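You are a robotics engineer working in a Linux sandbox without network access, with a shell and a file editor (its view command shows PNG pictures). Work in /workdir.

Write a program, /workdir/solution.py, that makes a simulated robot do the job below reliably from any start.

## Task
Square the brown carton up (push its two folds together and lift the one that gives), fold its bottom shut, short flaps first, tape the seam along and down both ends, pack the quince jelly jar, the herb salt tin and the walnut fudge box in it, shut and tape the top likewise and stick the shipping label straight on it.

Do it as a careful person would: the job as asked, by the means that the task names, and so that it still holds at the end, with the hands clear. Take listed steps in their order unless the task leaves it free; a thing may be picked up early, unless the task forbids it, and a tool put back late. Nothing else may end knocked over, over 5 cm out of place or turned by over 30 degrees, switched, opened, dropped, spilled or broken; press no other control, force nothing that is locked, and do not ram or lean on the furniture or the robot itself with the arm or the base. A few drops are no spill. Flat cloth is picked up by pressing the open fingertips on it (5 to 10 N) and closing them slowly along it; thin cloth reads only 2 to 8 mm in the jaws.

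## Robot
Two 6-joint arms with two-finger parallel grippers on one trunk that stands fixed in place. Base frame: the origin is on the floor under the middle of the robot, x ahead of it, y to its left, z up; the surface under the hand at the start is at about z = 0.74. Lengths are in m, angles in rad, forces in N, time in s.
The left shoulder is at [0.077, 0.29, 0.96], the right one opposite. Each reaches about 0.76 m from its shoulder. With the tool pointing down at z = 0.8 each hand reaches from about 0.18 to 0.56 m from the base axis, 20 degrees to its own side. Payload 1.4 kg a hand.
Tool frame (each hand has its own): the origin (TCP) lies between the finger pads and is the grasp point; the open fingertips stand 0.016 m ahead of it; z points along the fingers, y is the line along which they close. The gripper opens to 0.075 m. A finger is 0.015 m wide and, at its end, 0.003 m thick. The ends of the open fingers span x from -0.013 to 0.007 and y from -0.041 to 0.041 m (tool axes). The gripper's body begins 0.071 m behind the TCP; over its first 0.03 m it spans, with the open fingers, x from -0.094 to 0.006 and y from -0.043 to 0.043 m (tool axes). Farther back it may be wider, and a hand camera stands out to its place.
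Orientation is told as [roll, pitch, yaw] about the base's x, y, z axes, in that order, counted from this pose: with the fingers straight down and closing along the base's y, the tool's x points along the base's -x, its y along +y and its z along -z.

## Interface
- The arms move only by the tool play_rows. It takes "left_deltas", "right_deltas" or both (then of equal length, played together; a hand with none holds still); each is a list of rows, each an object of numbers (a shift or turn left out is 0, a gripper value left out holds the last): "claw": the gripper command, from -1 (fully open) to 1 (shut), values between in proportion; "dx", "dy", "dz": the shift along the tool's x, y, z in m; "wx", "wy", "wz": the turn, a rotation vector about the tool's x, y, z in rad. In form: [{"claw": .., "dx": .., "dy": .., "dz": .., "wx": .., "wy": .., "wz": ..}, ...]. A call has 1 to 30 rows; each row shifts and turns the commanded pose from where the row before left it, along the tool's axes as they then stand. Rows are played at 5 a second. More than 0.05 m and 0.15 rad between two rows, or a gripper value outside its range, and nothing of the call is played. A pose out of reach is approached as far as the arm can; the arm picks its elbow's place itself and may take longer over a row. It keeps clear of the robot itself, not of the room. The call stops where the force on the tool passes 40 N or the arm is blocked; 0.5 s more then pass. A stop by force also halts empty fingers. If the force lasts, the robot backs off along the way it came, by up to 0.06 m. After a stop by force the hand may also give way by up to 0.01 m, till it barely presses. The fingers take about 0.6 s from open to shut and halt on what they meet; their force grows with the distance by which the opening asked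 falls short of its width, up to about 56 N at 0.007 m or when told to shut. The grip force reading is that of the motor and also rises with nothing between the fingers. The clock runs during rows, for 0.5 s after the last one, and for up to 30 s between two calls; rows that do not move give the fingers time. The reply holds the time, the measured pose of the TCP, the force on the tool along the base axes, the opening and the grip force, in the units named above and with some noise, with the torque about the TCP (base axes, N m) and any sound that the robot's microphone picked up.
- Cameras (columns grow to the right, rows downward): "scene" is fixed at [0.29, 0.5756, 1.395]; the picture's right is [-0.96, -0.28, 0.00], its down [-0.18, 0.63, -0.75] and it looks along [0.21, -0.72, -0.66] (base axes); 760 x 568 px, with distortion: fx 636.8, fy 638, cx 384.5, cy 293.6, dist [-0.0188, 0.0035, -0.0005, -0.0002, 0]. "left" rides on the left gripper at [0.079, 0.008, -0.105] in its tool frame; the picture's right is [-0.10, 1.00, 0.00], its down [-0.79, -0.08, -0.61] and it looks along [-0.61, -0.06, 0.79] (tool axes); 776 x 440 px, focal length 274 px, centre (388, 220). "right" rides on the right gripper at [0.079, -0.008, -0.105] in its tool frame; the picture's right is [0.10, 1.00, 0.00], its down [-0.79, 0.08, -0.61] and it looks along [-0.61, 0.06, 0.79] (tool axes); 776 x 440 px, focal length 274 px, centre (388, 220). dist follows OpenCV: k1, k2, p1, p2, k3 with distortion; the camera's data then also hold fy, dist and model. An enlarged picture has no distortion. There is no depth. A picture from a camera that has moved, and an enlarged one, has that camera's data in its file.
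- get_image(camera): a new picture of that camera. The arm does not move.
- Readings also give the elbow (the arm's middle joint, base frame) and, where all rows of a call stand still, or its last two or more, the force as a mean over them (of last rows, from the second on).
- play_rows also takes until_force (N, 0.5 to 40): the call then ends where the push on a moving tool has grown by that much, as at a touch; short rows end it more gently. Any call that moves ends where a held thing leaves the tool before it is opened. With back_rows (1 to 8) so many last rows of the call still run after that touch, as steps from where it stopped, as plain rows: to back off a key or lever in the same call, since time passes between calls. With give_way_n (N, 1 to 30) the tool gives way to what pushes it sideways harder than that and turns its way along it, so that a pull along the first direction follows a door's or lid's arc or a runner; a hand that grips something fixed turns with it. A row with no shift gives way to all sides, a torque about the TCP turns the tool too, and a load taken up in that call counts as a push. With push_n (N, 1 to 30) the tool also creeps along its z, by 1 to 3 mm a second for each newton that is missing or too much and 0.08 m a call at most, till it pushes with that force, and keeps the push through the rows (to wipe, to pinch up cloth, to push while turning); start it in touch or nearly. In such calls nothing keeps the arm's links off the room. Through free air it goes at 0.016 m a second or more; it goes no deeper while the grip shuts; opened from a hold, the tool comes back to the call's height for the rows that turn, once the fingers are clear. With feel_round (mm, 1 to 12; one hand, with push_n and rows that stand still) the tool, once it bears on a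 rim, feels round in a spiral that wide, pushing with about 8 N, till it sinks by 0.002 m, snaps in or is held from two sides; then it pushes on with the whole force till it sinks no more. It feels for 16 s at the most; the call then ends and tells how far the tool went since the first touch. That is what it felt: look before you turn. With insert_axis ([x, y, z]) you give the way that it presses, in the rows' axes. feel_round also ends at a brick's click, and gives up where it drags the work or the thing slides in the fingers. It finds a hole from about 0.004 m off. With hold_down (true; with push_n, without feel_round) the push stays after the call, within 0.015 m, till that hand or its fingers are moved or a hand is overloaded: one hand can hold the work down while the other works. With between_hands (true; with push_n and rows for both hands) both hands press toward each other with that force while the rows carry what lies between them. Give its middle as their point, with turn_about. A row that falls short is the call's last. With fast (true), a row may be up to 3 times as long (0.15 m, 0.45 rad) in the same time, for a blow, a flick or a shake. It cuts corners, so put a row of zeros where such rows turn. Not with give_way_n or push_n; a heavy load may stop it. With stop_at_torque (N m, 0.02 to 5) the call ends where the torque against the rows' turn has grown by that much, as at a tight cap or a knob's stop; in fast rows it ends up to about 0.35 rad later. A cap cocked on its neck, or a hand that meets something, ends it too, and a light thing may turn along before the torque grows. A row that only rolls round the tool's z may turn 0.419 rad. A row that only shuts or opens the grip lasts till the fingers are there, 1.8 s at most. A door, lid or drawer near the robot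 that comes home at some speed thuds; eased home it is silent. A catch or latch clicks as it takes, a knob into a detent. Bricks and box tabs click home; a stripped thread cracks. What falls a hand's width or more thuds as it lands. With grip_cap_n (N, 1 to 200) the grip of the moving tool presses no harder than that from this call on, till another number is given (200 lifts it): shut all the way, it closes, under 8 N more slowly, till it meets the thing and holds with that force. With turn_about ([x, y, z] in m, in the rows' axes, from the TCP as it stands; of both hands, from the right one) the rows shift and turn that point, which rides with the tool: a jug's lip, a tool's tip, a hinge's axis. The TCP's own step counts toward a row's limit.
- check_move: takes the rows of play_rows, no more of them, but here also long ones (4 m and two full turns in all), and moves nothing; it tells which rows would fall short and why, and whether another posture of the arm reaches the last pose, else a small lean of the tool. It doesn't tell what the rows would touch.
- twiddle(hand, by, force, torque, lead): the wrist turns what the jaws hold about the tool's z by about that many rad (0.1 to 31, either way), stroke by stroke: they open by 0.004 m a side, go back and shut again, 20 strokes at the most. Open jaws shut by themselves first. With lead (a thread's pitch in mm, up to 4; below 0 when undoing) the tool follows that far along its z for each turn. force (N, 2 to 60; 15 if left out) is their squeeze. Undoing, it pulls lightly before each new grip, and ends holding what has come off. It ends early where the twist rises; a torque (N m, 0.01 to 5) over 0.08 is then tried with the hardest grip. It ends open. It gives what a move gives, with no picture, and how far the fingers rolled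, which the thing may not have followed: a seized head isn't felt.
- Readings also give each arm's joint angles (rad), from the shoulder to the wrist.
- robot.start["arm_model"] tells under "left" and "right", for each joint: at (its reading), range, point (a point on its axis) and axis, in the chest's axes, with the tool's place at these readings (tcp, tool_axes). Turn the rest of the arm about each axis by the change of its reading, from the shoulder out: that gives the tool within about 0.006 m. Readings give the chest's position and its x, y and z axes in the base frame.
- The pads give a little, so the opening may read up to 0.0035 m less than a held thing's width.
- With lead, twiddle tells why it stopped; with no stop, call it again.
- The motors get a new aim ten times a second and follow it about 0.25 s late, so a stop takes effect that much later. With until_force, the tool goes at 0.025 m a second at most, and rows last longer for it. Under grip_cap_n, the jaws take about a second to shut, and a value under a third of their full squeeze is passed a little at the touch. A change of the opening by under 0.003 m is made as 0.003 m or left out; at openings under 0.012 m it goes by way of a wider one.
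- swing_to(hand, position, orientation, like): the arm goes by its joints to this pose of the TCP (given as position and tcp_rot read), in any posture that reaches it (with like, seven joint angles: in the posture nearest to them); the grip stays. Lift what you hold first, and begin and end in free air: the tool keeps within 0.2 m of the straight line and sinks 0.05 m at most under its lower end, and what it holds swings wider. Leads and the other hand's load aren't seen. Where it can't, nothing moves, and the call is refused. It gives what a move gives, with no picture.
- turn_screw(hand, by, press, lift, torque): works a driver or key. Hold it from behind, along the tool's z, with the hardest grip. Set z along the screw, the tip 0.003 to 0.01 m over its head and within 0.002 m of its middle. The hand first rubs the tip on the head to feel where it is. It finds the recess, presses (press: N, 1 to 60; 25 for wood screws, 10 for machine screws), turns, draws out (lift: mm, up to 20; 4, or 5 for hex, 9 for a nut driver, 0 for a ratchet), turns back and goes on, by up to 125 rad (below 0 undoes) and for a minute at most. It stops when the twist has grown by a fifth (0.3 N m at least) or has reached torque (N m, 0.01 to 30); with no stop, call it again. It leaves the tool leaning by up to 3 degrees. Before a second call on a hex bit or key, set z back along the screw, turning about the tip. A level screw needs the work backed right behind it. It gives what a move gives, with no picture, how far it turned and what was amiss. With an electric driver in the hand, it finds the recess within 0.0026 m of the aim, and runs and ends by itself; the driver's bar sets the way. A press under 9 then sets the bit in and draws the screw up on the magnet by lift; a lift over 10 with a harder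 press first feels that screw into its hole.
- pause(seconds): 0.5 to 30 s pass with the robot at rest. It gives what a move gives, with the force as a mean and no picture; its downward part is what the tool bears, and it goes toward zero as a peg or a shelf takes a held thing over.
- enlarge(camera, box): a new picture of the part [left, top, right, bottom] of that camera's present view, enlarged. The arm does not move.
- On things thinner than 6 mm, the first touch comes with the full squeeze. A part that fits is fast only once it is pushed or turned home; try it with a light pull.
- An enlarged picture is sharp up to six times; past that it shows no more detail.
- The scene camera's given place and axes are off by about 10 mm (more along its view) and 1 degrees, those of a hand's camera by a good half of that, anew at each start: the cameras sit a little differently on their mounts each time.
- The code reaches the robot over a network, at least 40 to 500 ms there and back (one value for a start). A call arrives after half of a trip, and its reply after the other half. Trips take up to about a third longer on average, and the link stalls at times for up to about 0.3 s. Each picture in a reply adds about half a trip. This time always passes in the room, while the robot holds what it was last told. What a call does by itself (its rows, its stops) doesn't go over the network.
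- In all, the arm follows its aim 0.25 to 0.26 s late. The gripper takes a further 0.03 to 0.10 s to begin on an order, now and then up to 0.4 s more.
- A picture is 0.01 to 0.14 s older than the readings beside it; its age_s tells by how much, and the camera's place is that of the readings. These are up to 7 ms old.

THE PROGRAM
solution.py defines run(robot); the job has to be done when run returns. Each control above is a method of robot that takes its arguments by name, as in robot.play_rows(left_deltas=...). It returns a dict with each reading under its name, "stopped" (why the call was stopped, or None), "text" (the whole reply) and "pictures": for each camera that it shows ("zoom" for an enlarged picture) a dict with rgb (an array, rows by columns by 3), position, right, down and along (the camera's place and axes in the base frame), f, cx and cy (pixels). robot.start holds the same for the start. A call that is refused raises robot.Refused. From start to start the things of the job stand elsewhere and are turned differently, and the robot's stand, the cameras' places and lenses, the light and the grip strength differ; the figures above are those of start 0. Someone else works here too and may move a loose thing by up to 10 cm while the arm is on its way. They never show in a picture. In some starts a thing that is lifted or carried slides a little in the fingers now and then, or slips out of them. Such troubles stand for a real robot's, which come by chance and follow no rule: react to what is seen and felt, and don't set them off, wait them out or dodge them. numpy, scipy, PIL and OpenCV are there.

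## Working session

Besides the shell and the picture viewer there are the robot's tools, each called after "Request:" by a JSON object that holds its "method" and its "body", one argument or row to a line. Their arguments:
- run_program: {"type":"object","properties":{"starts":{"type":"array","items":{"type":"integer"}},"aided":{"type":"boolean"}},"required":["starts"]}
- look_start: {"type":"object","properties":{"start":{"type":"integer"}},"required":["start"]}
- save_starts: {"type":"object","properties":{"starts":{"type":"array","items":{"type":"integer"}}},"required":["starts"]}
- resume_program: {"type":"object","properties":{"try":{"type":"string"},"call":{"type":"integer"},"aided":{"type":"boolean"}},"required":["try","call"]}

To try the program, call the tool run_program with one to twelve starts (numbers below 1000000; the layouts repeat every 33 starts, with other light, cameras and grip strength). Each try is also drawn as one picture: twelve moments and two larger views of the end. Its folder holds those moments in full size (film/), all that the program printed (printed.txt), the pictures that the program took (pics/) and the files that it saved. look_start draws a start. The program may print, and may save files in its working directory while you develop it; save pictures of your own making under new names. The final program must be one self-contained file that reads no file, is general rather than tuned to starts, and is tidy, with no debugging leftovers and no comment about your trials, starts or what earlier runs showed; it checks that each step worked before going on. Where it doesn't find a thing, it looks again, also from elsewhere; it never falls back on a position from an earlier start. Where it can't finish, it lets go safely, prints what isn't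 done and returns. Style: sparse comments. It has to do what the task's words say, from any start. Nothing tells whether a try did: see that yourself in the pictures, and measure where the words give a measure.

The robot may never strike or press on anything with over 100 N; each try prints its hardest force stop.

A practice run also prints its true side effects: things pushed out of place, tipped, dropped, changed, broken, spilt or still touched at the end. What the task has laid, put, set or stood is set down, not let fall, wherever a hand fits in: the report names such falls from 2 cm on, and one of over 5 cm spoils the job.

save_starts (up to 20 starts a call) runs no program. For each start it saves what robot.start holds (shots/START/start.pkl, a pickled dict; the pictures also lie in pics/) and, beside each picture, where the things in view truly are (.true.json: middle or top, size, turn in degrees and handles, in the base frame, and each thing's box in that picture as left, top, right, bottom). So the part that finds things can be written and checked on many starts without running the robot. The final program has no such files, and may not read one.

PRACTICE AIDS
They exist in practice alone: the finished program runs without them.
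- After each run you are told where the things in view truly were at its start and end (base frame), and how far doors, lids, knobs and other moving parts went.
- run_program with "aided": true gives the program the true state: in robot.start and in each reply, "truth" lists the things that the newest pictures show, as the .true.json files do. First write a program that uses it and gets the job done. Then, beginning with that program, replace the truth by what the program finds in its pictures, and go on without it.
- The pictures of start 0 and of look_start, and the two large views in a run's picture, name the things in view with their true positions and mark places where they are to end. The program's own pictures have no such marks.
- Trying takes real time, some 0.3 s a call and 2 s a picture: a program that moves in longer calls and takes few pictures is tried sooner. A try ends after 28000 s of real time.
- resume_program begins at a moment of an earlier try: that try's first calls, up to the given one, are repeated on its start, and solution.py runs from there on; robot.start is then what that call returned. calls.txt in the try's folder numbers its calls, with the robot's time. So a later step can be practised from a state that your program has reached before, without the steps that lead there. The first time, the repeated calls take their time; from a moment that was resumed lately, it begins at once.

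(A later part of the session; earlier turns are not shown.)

View /workdir/runs/067_start3/film.png

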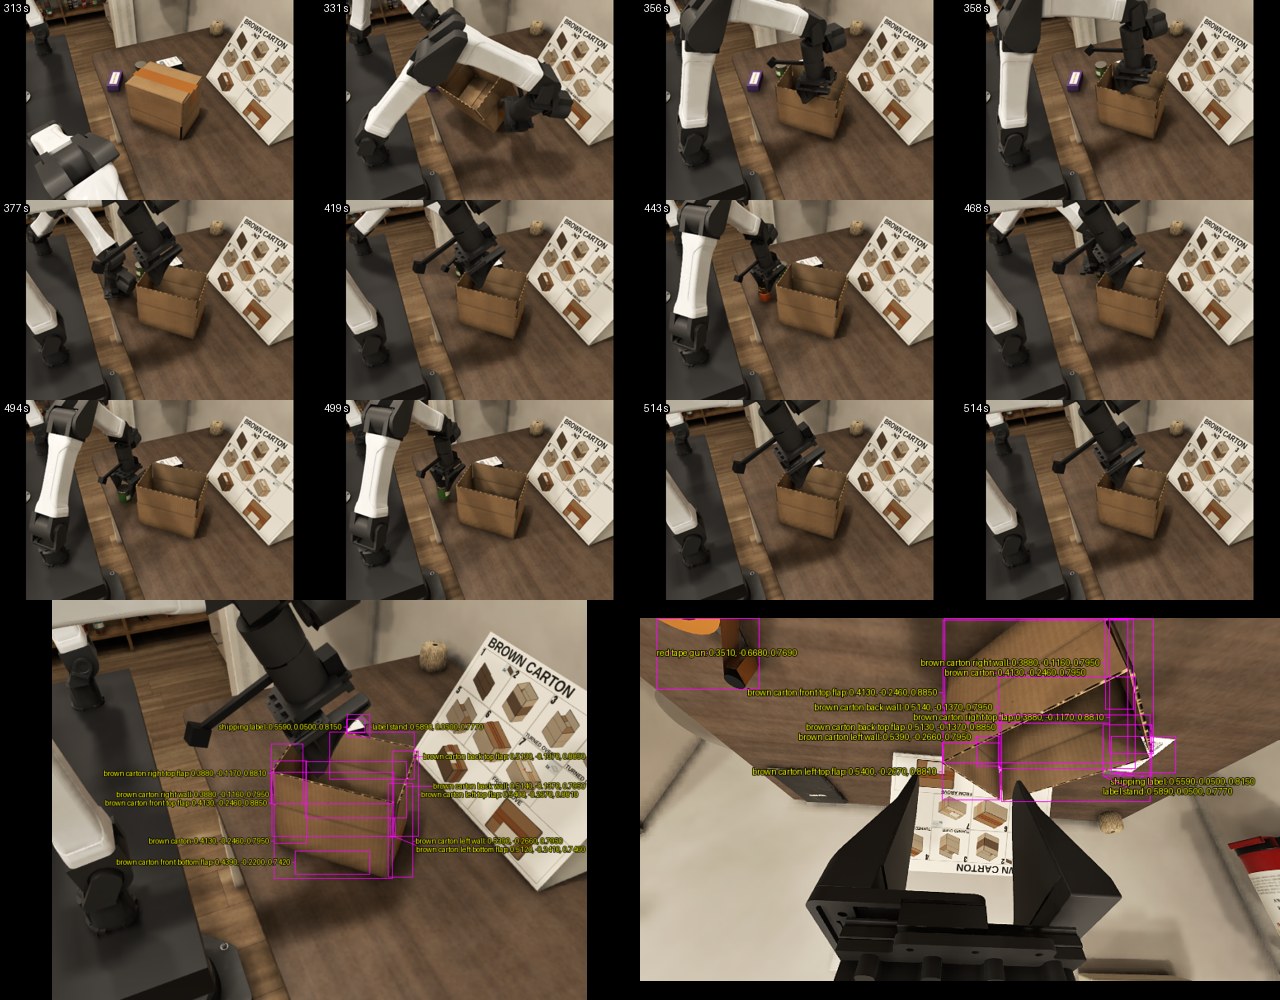

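```bash
cd /workdir; ls; ls src dev; wc -l src/*.py dev/lab.py
```

```text
dev
pics
runs
shots
solution.py
src
start0
tmp
dev:
__pycache__
cal3.pkl
col.py
dry.py
exp.py
gun.py
kin.py
lab.py
mot.py
old_037.py
old_038.py
old_044.py
old_045.py
old_051.py
old_052.py
old_053.py
old_054.py
old_058.py
old_063.py
old_066.py
vis.py
world.py

src:
a_geom.py
b_arm.py
c_rig.py
d_things.py
h_carton.py
j_pack.py
  156 src/a_geom.py
  255 src/b_arm.py
  203 src/c_rig.py
   87 src/d_things.py
   32 src/h_carton.py
  109 src/j_pack.py
  142 dev/lab.py
  984 total
```

```bash
cd /workdir; cat src/a_geom.py src/b_arm.py
```

```text
"""Squares up a carton, tapes its bottom, packs it, tapes its top and labels it."""
import cv2
import numpy as np
from scipy.ndimage import map_coordinates
from scipy.spatial.transform import Rotation

HANDS = ('left', 'right')
SIDE = {'left': -1.0, 'right': 1.0}
TABLE = 0.74
EX, EY, EZ = np.eye(3)
rad = np.radians


class Failed(Exception):
    """A step could not be done."""


def need(ok, what):
    if not ok:
        raise Failed(what)


# ---------------------------------------------------------------- geometry

def spin(axis, angle):
    c, s = np.cos(angle), np.sin(angle)
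    R = np.zeros(np.shape(angle) + (3, 3))
    i, j = (axis + 1) % 3, (axis + 2) % 3
    R[..., axis, axis] = 1
    R[..., i, i] = R[..., j, j] = c
    R[..., i, j], R[..., j, i] = -s, s
    return R


def rx(angle):
    return spin(0, angle)


def ry(angle):
    return spin(1, angle)


def rz(angle):
    return spin(2, angle)


def rotv(v):
    return Rotation.from_rotvec(v).as_matrix()


def logr(R):
    return Rotation.from_matrix(R).as_rotvec()


def unit(v):
    v = np.asarray(v, float)
    return v / np.maximum(np.linalg.norm(v, axis=-1, keepdims=True), 1e-12)


def wrap(angle, period=2 * np.pi):
    return (angle + period / 2) % period - period / 2


def pose(R, p=(0, 0, 0)):
    T = np.zeros(np.broadcast_shapes(np.shape(R)[:-2], np.shape(p)[:-1]) + (4, 4))
    T[..., :3, :3], T[..., :3, 3], T[..., 3, 3] = R, p, 1
    return T


def shift(p):
    return pose(np.eye(3), p)


def planar(x, y, yaw, z=TABLE):
    return pose(rz(yaw), [x, y, z])


def inv(T):
    R = np.swapaxes(T[..., :3, :3], -1, -2)
    return pose(R, -(R @ T[..., :3, 3:])[..., 0])


def apply(T, P):
    P = np.asarray(P, float)
    if P.ndim == 1:
        return T[..., :3, :3] @ P + T[..., :3, 3]
    return P @ np.swapaxes(T[..., :3, :3], -1, -2) + T[..., None, :3, 3]


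def axes(z, x):
    """Rotation with the given z axis and its x axis as near to x as can be."""
    z = unit(z)
    x = unit(x - z * np.dot(x, z))
    return np.c_[x, np.cross(z, x), z]


def between(A, B, t):
    return pose(A[:3, :3] @ rotv(logr(A[:3, :3].T @ B[:3, :3]) * t), A[:3, 3] + (B[:3, 3] - A[:3, 3]) * t)


def gap(A, B):
    return np.linalg.norm(A[:3, 3] - B[:3, 3]), np.linalg.norm(logr(A[:3, :3].T @ B[:3, :3]))


def nudge(T, v):
    return T @ pose(rotv(v[3:]), v[:3])


def heading(v):
    return np.arctan2(v[1], v[0])


def grid(*values):
    """All combinations of the values, as one array for each."""
    return [v.ravel() for v in np.meshgrid(*values, indexing='ij')]


def raised(T, by):
    return shift(EZ * by) @ T


def box(T, lo, hi):
    lo, hi = np.array(lo, float), np.array(hi, float)
    return inv(T @ shift((lo + hi) / 2)), np.abs(hi - lo) / 2, 0.0


def cylinder(T, radius, z0, z1):
    return inv(T @ shift(EZ * (z0 + z1) / 2)), EZ * abs(z1 - z0) / 2, radius


def rod(a, b, radius):
    d = np.subtract(b, a)
    return cylinder(pose(axes(d, [.3, .5, .7]), a), radius, -radius / 2, np.linalg.norm(d) + radius / 2)


def grown(solids, by):
    return {name: (frame, half + by, radius) for name, (frame, half, radius) in solids.items()}


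def distance(solid, P):
    frame, half, radius = solid
    d = np.maximum(np.abs(P @ frame[:3, :3].T + frame[:3, 3]) - half, 0)
    flat = np.maximum(np.sqrt(d[..., 0] ** 2 + d[..., 1] ** 2) - radius, 0)
    return np.sqrt(flat ** 2 + d[..., 2] ** 2)


def shell(lo, hi, step):
    grid = [np.linspace(a, b, max(2, round((b - a) / step) + 1)) for a, b in zip(lo, hi)]
    P = np.stack(np.meshgrid(*grid, indexing='ij'), -1).reshape(-1, 3)
    return P[(np.isclose(P, lo) | np.isclose(P, hi)).any(1)]


def rings(centre, radius, heights, count=12):
    a = np.linspace(0, 2 * np.pi, count, endpoint=False)
    return np.vstack([np.c_[centre[0] + radius * np.cos(a), centre[1] + radius * np.sin(a), np.full(count, z)]
                      for z in heights])
# ---------------------------------------------------------------- the arms

LOW = np.array([-2.583, -1.536, 0.035, -1.536, 0.035, -2.059])
HIGH = np.array([3.019, 2.059, 3.054, 1.536, 3.107, 2.059])
STIFFNESS = np.array([80, 80, 80, 10, 10, 10.0])
UPPER, FORE, BEND, WRIST = 0.264, 0.2523, 0.2402, 0.0737
FLANGE = np.array([0.0442, 0.0, 0.1665])
DOWN = np.diag([-1.0, 1.0, -1.0])
TIP = np.array([0.003, 0.0, 0.016])
OPEN = 0.075


def base_of(hand):
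    return np.array([0.06, -0.3 * SIDE[hand], 0.96])


def chain(hand, q):
    """Tool pose, points along the arm from the shoulder to the wrist's motor, and the elbow's two sides."""
    s = SIDE[hand]
    q = np.moveaxis(q, -1, 0)
    H = rz(s * q[0])
    shoulder = base_of(hand) + H[..., 0] * 0.02
    elbow = shoulder + (H @ ry(q[1]))[..., 2] * UPPER
    wrist = elbow + (H @ ry(q[1] + q[2] - BEND))[..., 2] * FORE
    F = H @ ry(q[1] + q[2] + q[3])
    end = wrist + F[..., 2] * WRIST
    R = F @ rx(s * (q[4] - np.pi / 2)) @ rz(s * q[5])
    forearm = elbow - (H @ ry(q[1] + q[2]))[..., 0] * FORE * np.sin(BEND)
    joints = (shoulder, elbow, forearm, wrist, end, end - F[..., 0] * 0.058)
    return pose(R, end + R @ FLANGE), joints, (elbow - H[..., 1] * 0.028, elbow + H[..., 1] * 0.028)


def fk(hand, q):
    return chain(hand, q)[0]


def ik(hand, T):
    """Joint angles, and how far they stay from their limits."""
    s, R = SIDE[hand], T[..., :3, :3]
    d = T[..., :3, 3] - R @ FLANGE - base_of(hand)
    swing = np.arctan2(d[..., 1], d[..., 0])
    Q = rz(-swing) @ R
    yaw = np.arcsin(np.clip(-Q[..., 1, 2], -1, 1))
    pitch = wrap(np.arctan2(Q[..., 0, 2], Q[..., 2, 2]) - 2.3) + 2.3
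    M = rx(-yaw) @ ry(-pitch) @ Q
    r = np.hypot(d[..., 0], d[..., 1]) - 0.02 - WRIST * np.sin(pitch)
    z = d[..., 2] - WRIST * np.cos(pitch)
    span = np.hypot(r, z)
    bend = np.arccos(np.clip((span ** 2 - UPPER ** 2 - FORE ** 2) / (2 * UPPER * FORE), -1, 1))
    lean = np.arctan2(r, z) - np.arctan2(FORE * np.sin(bend), UPPER + FORE * np.cos(bend))
    q = np.stack([s * swing, lean, bend + BEND, pitch - lean - bend - BEND, s * yaw + np.pi / 2,
                  s * np.arctan2(M[..., 1, 0], M[..., 0, 0])], -1)
    return q, np.minimum(np.minimum(q - LOW, HIGH - q).min(-1), (UPPER + FORE - span) * 10)


def within_reach(hand, T, margin=0.12):
    """The pose, with the tool tipped away from the shoulder as far as the wrist needs it."""
    across = unit(np.cross(T[:3, 3] - base_of(hand), EZ))
    tipped = pose(rotv(rad(np.arange(0, 60, 2.0))[:, None] * across) @ T[:3, :3], T[:3, 3])
    return tipped[np.argmax(np.minimum(ik(hand, tipped)[1], margin))]


def levers(hand, q, point):
    """How a point of the tool moves with each joint."""
    P = apply(fk(hand, q[..., None, :] + np.r_[np.zeros((1, 6)), np.eye(6)] * 1e-6), point)
    return (P[..., 1:, :] - P[..., :1, :]) / 1e-6


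def leaning(hand, q, push, point=TIP):
    """The angles that have to be asked of the soft joints for a push at q."""
    return q + levers(hand, q, point) @ push / STIFFNESS


# Sections of a finger: z, least x and thickness.
SECTIONS = np.array([[.016, -.002, .003], [0, -.018, .005], [-.02, -.038, .012], [-.037, -.057, .02],
                     [-.052, -.093, .025], [-.066, -.093, .025]])


def finger_points():
    points = []
    for z in (.016, .008, 0, -.008, -.016, -.025, -.034, -.043, -.052, -.064):
        x, thick = (np.interp(-z, -SECTIONS[:, 0], SECTIONS[:, k]) for k in (1, 2))
        points += [[u, y, z] for u in np.linspace(x, .007, 2 + int((.007 - x) / .016)) for y in (0, thick)]
    return np.array(points)


FINGER = finger_points()
PALM = np.vstack([shell([-.095, -.042, -.086], [.007, .042, -.062], .018),
                  rings([-.044, 0], .029, np.arange(-.1, -.2, -.02), 10),
                  shell([.077, -.019, -.132], [.099, .019, -.11], .02),
                  [[x, 0, -.122] for x in np.arange(-.01, .08, .015)]])
FIXTURES = {'table': box(np.eye(4), [.2, -1, .6], [1.2, 1, TABLE]),
            'slab': box(np.eye(4), [-.3, -.39, .8], [.163, .39, .896]),
            **{hand + ' base': cylinder(shift(base_of(hand)), .065, -.07, .05) for hand in HANDS}}

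TRUNK = {name: solid for name, solid in FIXTURES.items() if name != 'table'}
REST = {hand: fk(hand, np.array([0, -.1, 1.7, 1.1, 1.57, 0])) for hand in HANDS}


def hand_points(width):
    finger = FINGER + EY * width / 2
    return np.vstack([finger, finger * [1, -1, 1], PALM])


def arm_solids(hand, T, width):
    _, joints, elbow = chain(hand, ik(hand, T)[0])
    solids = [*(rod(a, b, .042) for a, b in [*zip(joints, joints[1:]), elbow]),
              box(T, [-.095, -.042, -.086], [.007, .042, -.052]), cylinder(T @ shift([-.044, 0, 0]), .03, -.2, -.08),
              box(T, [-.015, -.019, -.132], [.099, .019, -.11])]
    for (z0, _, _), (z1, x, thick) in zip(SECTIONS[:3], SECTIONS[1:4] + [[0, 0, 0], [0, 0, 0], [-.015, 0, 0]]):
        solids += [box(T, [x, s * width / 2, z0], [.007, s * (width / 2 + thick), z1]) for s in (-1, 1)]
    return {f'{hand} arm {k}': solid for k, solid in enumerate(solids)}


def clearance(hand, q, points, solids, grace=0.0, most=0.03):
    """Least distance of the arm and of the tool's points from the solids, for each row of q."""
    T, joints, elbow = chain(hand, q)
    spans = (np.linspace(.55, 1, 4), [1], np.linspace(.16, 1, 6), [.5, 1], [1])
    links = np.stack([*elbow, *(a + (b - a) * t for a, b, span in zip(joints, joints[1:], spans) for t in span)], 1)
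    P = apply(T, points)
    middle = points.mean(0)
    radius = np.linalg.norm(points - middle, axis=1).max()
    middle = apply(T, middle)
    least = np.full(len(q), most)
    for name, solid in solids.items():
        if name != hand + ' base':
            least = np.minimum(least, distance(solid, links).min(1) - .042)
        near = np.flatnonzero(distance(solid, middle) < radius + least)
        if len(near):
            least[near] = np.minimum(least[near], (distance(solid, P[near]) + grace).min(1))
    return least


def orientations(count=6000):
    """Rotations spread evenly (a super-Fibonacci spiral)."""
    k = np.arange(count) + 0.5
    r, s = np.sqrt(k / count), np.sqrt(1 - k / count)
    a, b = 2 * np.pi * k / np.sqrt(2), 2 * np.pi * k / 1.533751168755204
    return Rotation.from_quat(np.c_[r * np.sin(a), r * np.cos(a), s * np.sin(b), s * np.cos(b)]).as_matrix()


ORIENTATIONS = orientations()
WOBBLES = rotv(np.random.default_rng(0).normal(size=(60, 3)))


def best_of(hand, options, stages, points, grace=0.0, cost=0.0, room=0.02):
    """Rates ways to hold the tool. stages: (frame, solids[, push]); the tool stands at frame @ option in each."""
    q, margin = ik(hand, np.array([stage[0] for stage in stages])[:, None] @ options)
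    for k, stage in enumerate(stages):
        if len(stage) > 2:
            q[k] = leaning(hand, q[k], stage[2])
            margin[k] = np.minimum(margin[k], ik(hand, fk(hand, q[k]))[1] + 0.15)
    reach = np.minimum(margin.min(0) / 0.3, 1)
    reach[np.abs(np.diff(q, axis=0)).max((0, 2), initial=0) > 2.5] = -1
    cost = np.broadcast_to(cost, reach.shape)
    order = np.argsort(cost - reach)
    best = (-9.0, None, -9.0)
    for part in np.array_split(order, 1 + len(order) // 24):
        merit = reach[part].copy()
        for k, (_, solids, *_) in enumerate(stages):
            alive = np.flatnonzero((merit - cost[part] > best[0]) & (merit > 0))
            if len(alive):
                free = clearance(hand, q[k, part[alive]], points, solids, grace, room)
                merit[alive] = np.minimum(merit[alive], free / room)
        k = np.argmax(merit - cost[part])
        if merit[k] - cost[part[k]] > best[0]:
            best = (merit[k] - cost[part[k]], part[k], merit[k])
    return best[1], best[2]


def select(hand, what, options, stages, points, cost=0.0, room=0.012):
    k, merit = best_of(hand, options, stages, points, 0.0, cost, room)
    need(merit > 0.1, f'the {hand} hand finds no way to {what}')
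    return k


def choose(hand, stages, cost, point=TIP, width=0.0, options=ORIENTATIONS):
    """Best way to touch the origins of the stages' frames with a point of the tool, and its merit (1 at best)."""
    points = hand_points(width)
    grace = np.maximum(0, 0.02 - 0.4 * np.linalg.norm(points - point, axis=1))
    for spread in (0.1, 0.04, None):
        costs = cost(options)
        options, costs = options[costs < 1], costs[costs < 1]
        holds = pose(options, -options @ point)
        k, merit = best_of(hand, holds, stages, points, grace, costs)
        if spread:
            options = options[k] @ rotv(np.r_[np.zeros((1, 3)), logr(WOBBLES) * spread])
    return holds[k], merit


def variants(R, *turns, weight=0.3):
    """R turned about each of the given axes by up to so many degrees either way, and a cost for each."""
    options = np.reshape(R, (-1, 3, 3))
    cost = np.zeros(len(options))
    for axis, most in turns:
        angles = rad(np.linspace(-most, most, 1 + 2 * min(7, round(most / 6))))
        options = (rotv(angles[:, None] * unit(axis))[:, None] @ options).reshape(-1, 3, 3)
        cost = np.hypot(weight * angles[:, None] * (45 / most) ** 0.5, cost).ravel()
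    return options, cost


def route(hand, start, goal, points, solids, room=0.022):
    """Joint angles that lead from start to goal clear of the solids, or None."""
    ends = np.array([start, goal])
    tight = np.minimum(room, clearance(hand, ends, points, solids) - 0.002)

    def free(a, b):
        q = a + (b - a) * np.linspace(0, 1, 2 + int(np.abs((b - a) * [2, 2, 2, 1, 1, .5]).max() / .05))[1:, None]
        away = np.abs(q[:, None] - ends).max(-1)
        wanted = np.minimum(room, (tight + 0.04 * np.maximum(away - 0.1, 0)).min(1))
        return (clearance(hand, q, points, solids) >= wanted).all() and fk(hand, q)[:, 0, 3].min() > 0.17

    if free(start, goal):
        return [start, goal]
    random = np.random.default_rng(1)
    trees = [[start], [goal]]
    parents = [[None], [None]]

    def grow(side, target, steps):
        k = int(np.argmin(np.linalg.norm(np.array(trees[side]) - target, axis=1)))
        for _ in range(steps):
            d = target - trees[side][k]
            step = trees[side][k] + d * min(1, 0.3 / max(np.linalg.norm(d), 1e-9))
            if not free(trees[side][k], step):
                break
            trees[side].append(step)
            parents[side].append(k)
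            k = len(trees[side]) - 1
            if np.allclose(step, target):
                return k, True
        return k, False

    for turn in range(1500):
        side = turn % 2
        middle = start + (goal - start) * random.random() + [0, -.2, -.1, 0, 0, 0]
        target = np.clip(middle + random.normal(size=6) * min(.7, .25 + turn / 300), LOW + .12, HIGH - .12)
        target[2] = max(target[2], BEND + 0.35)
        k = grow(side, target, 2)[0]
        j, met = grow(1 - side, trees[side][k], 20)
        if met:
            halves = []
            for tree, parent, i in zip(trees, parents, (j, k) if side else (k, j)):
                halves.append([])
                while i is not None:
                    halves[-1].append(tree[i])
                    i = parent[i]
            path = halves[0][::-1] + halves[1][1:]
            for _ in range(2):
                short, i = [start], 0
                while i < len(path) - 1:
                    i = next((j for j in range(len(path) - 1, i + 1, -1) if free(path[i], path[j])), i + 1)
                    short.append(path[i])
                path = [a + (b - a) * t for a, b in zip(short, short[1:]) for t in (0, .3, .7)] + [goal]
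            return short
    return None
```

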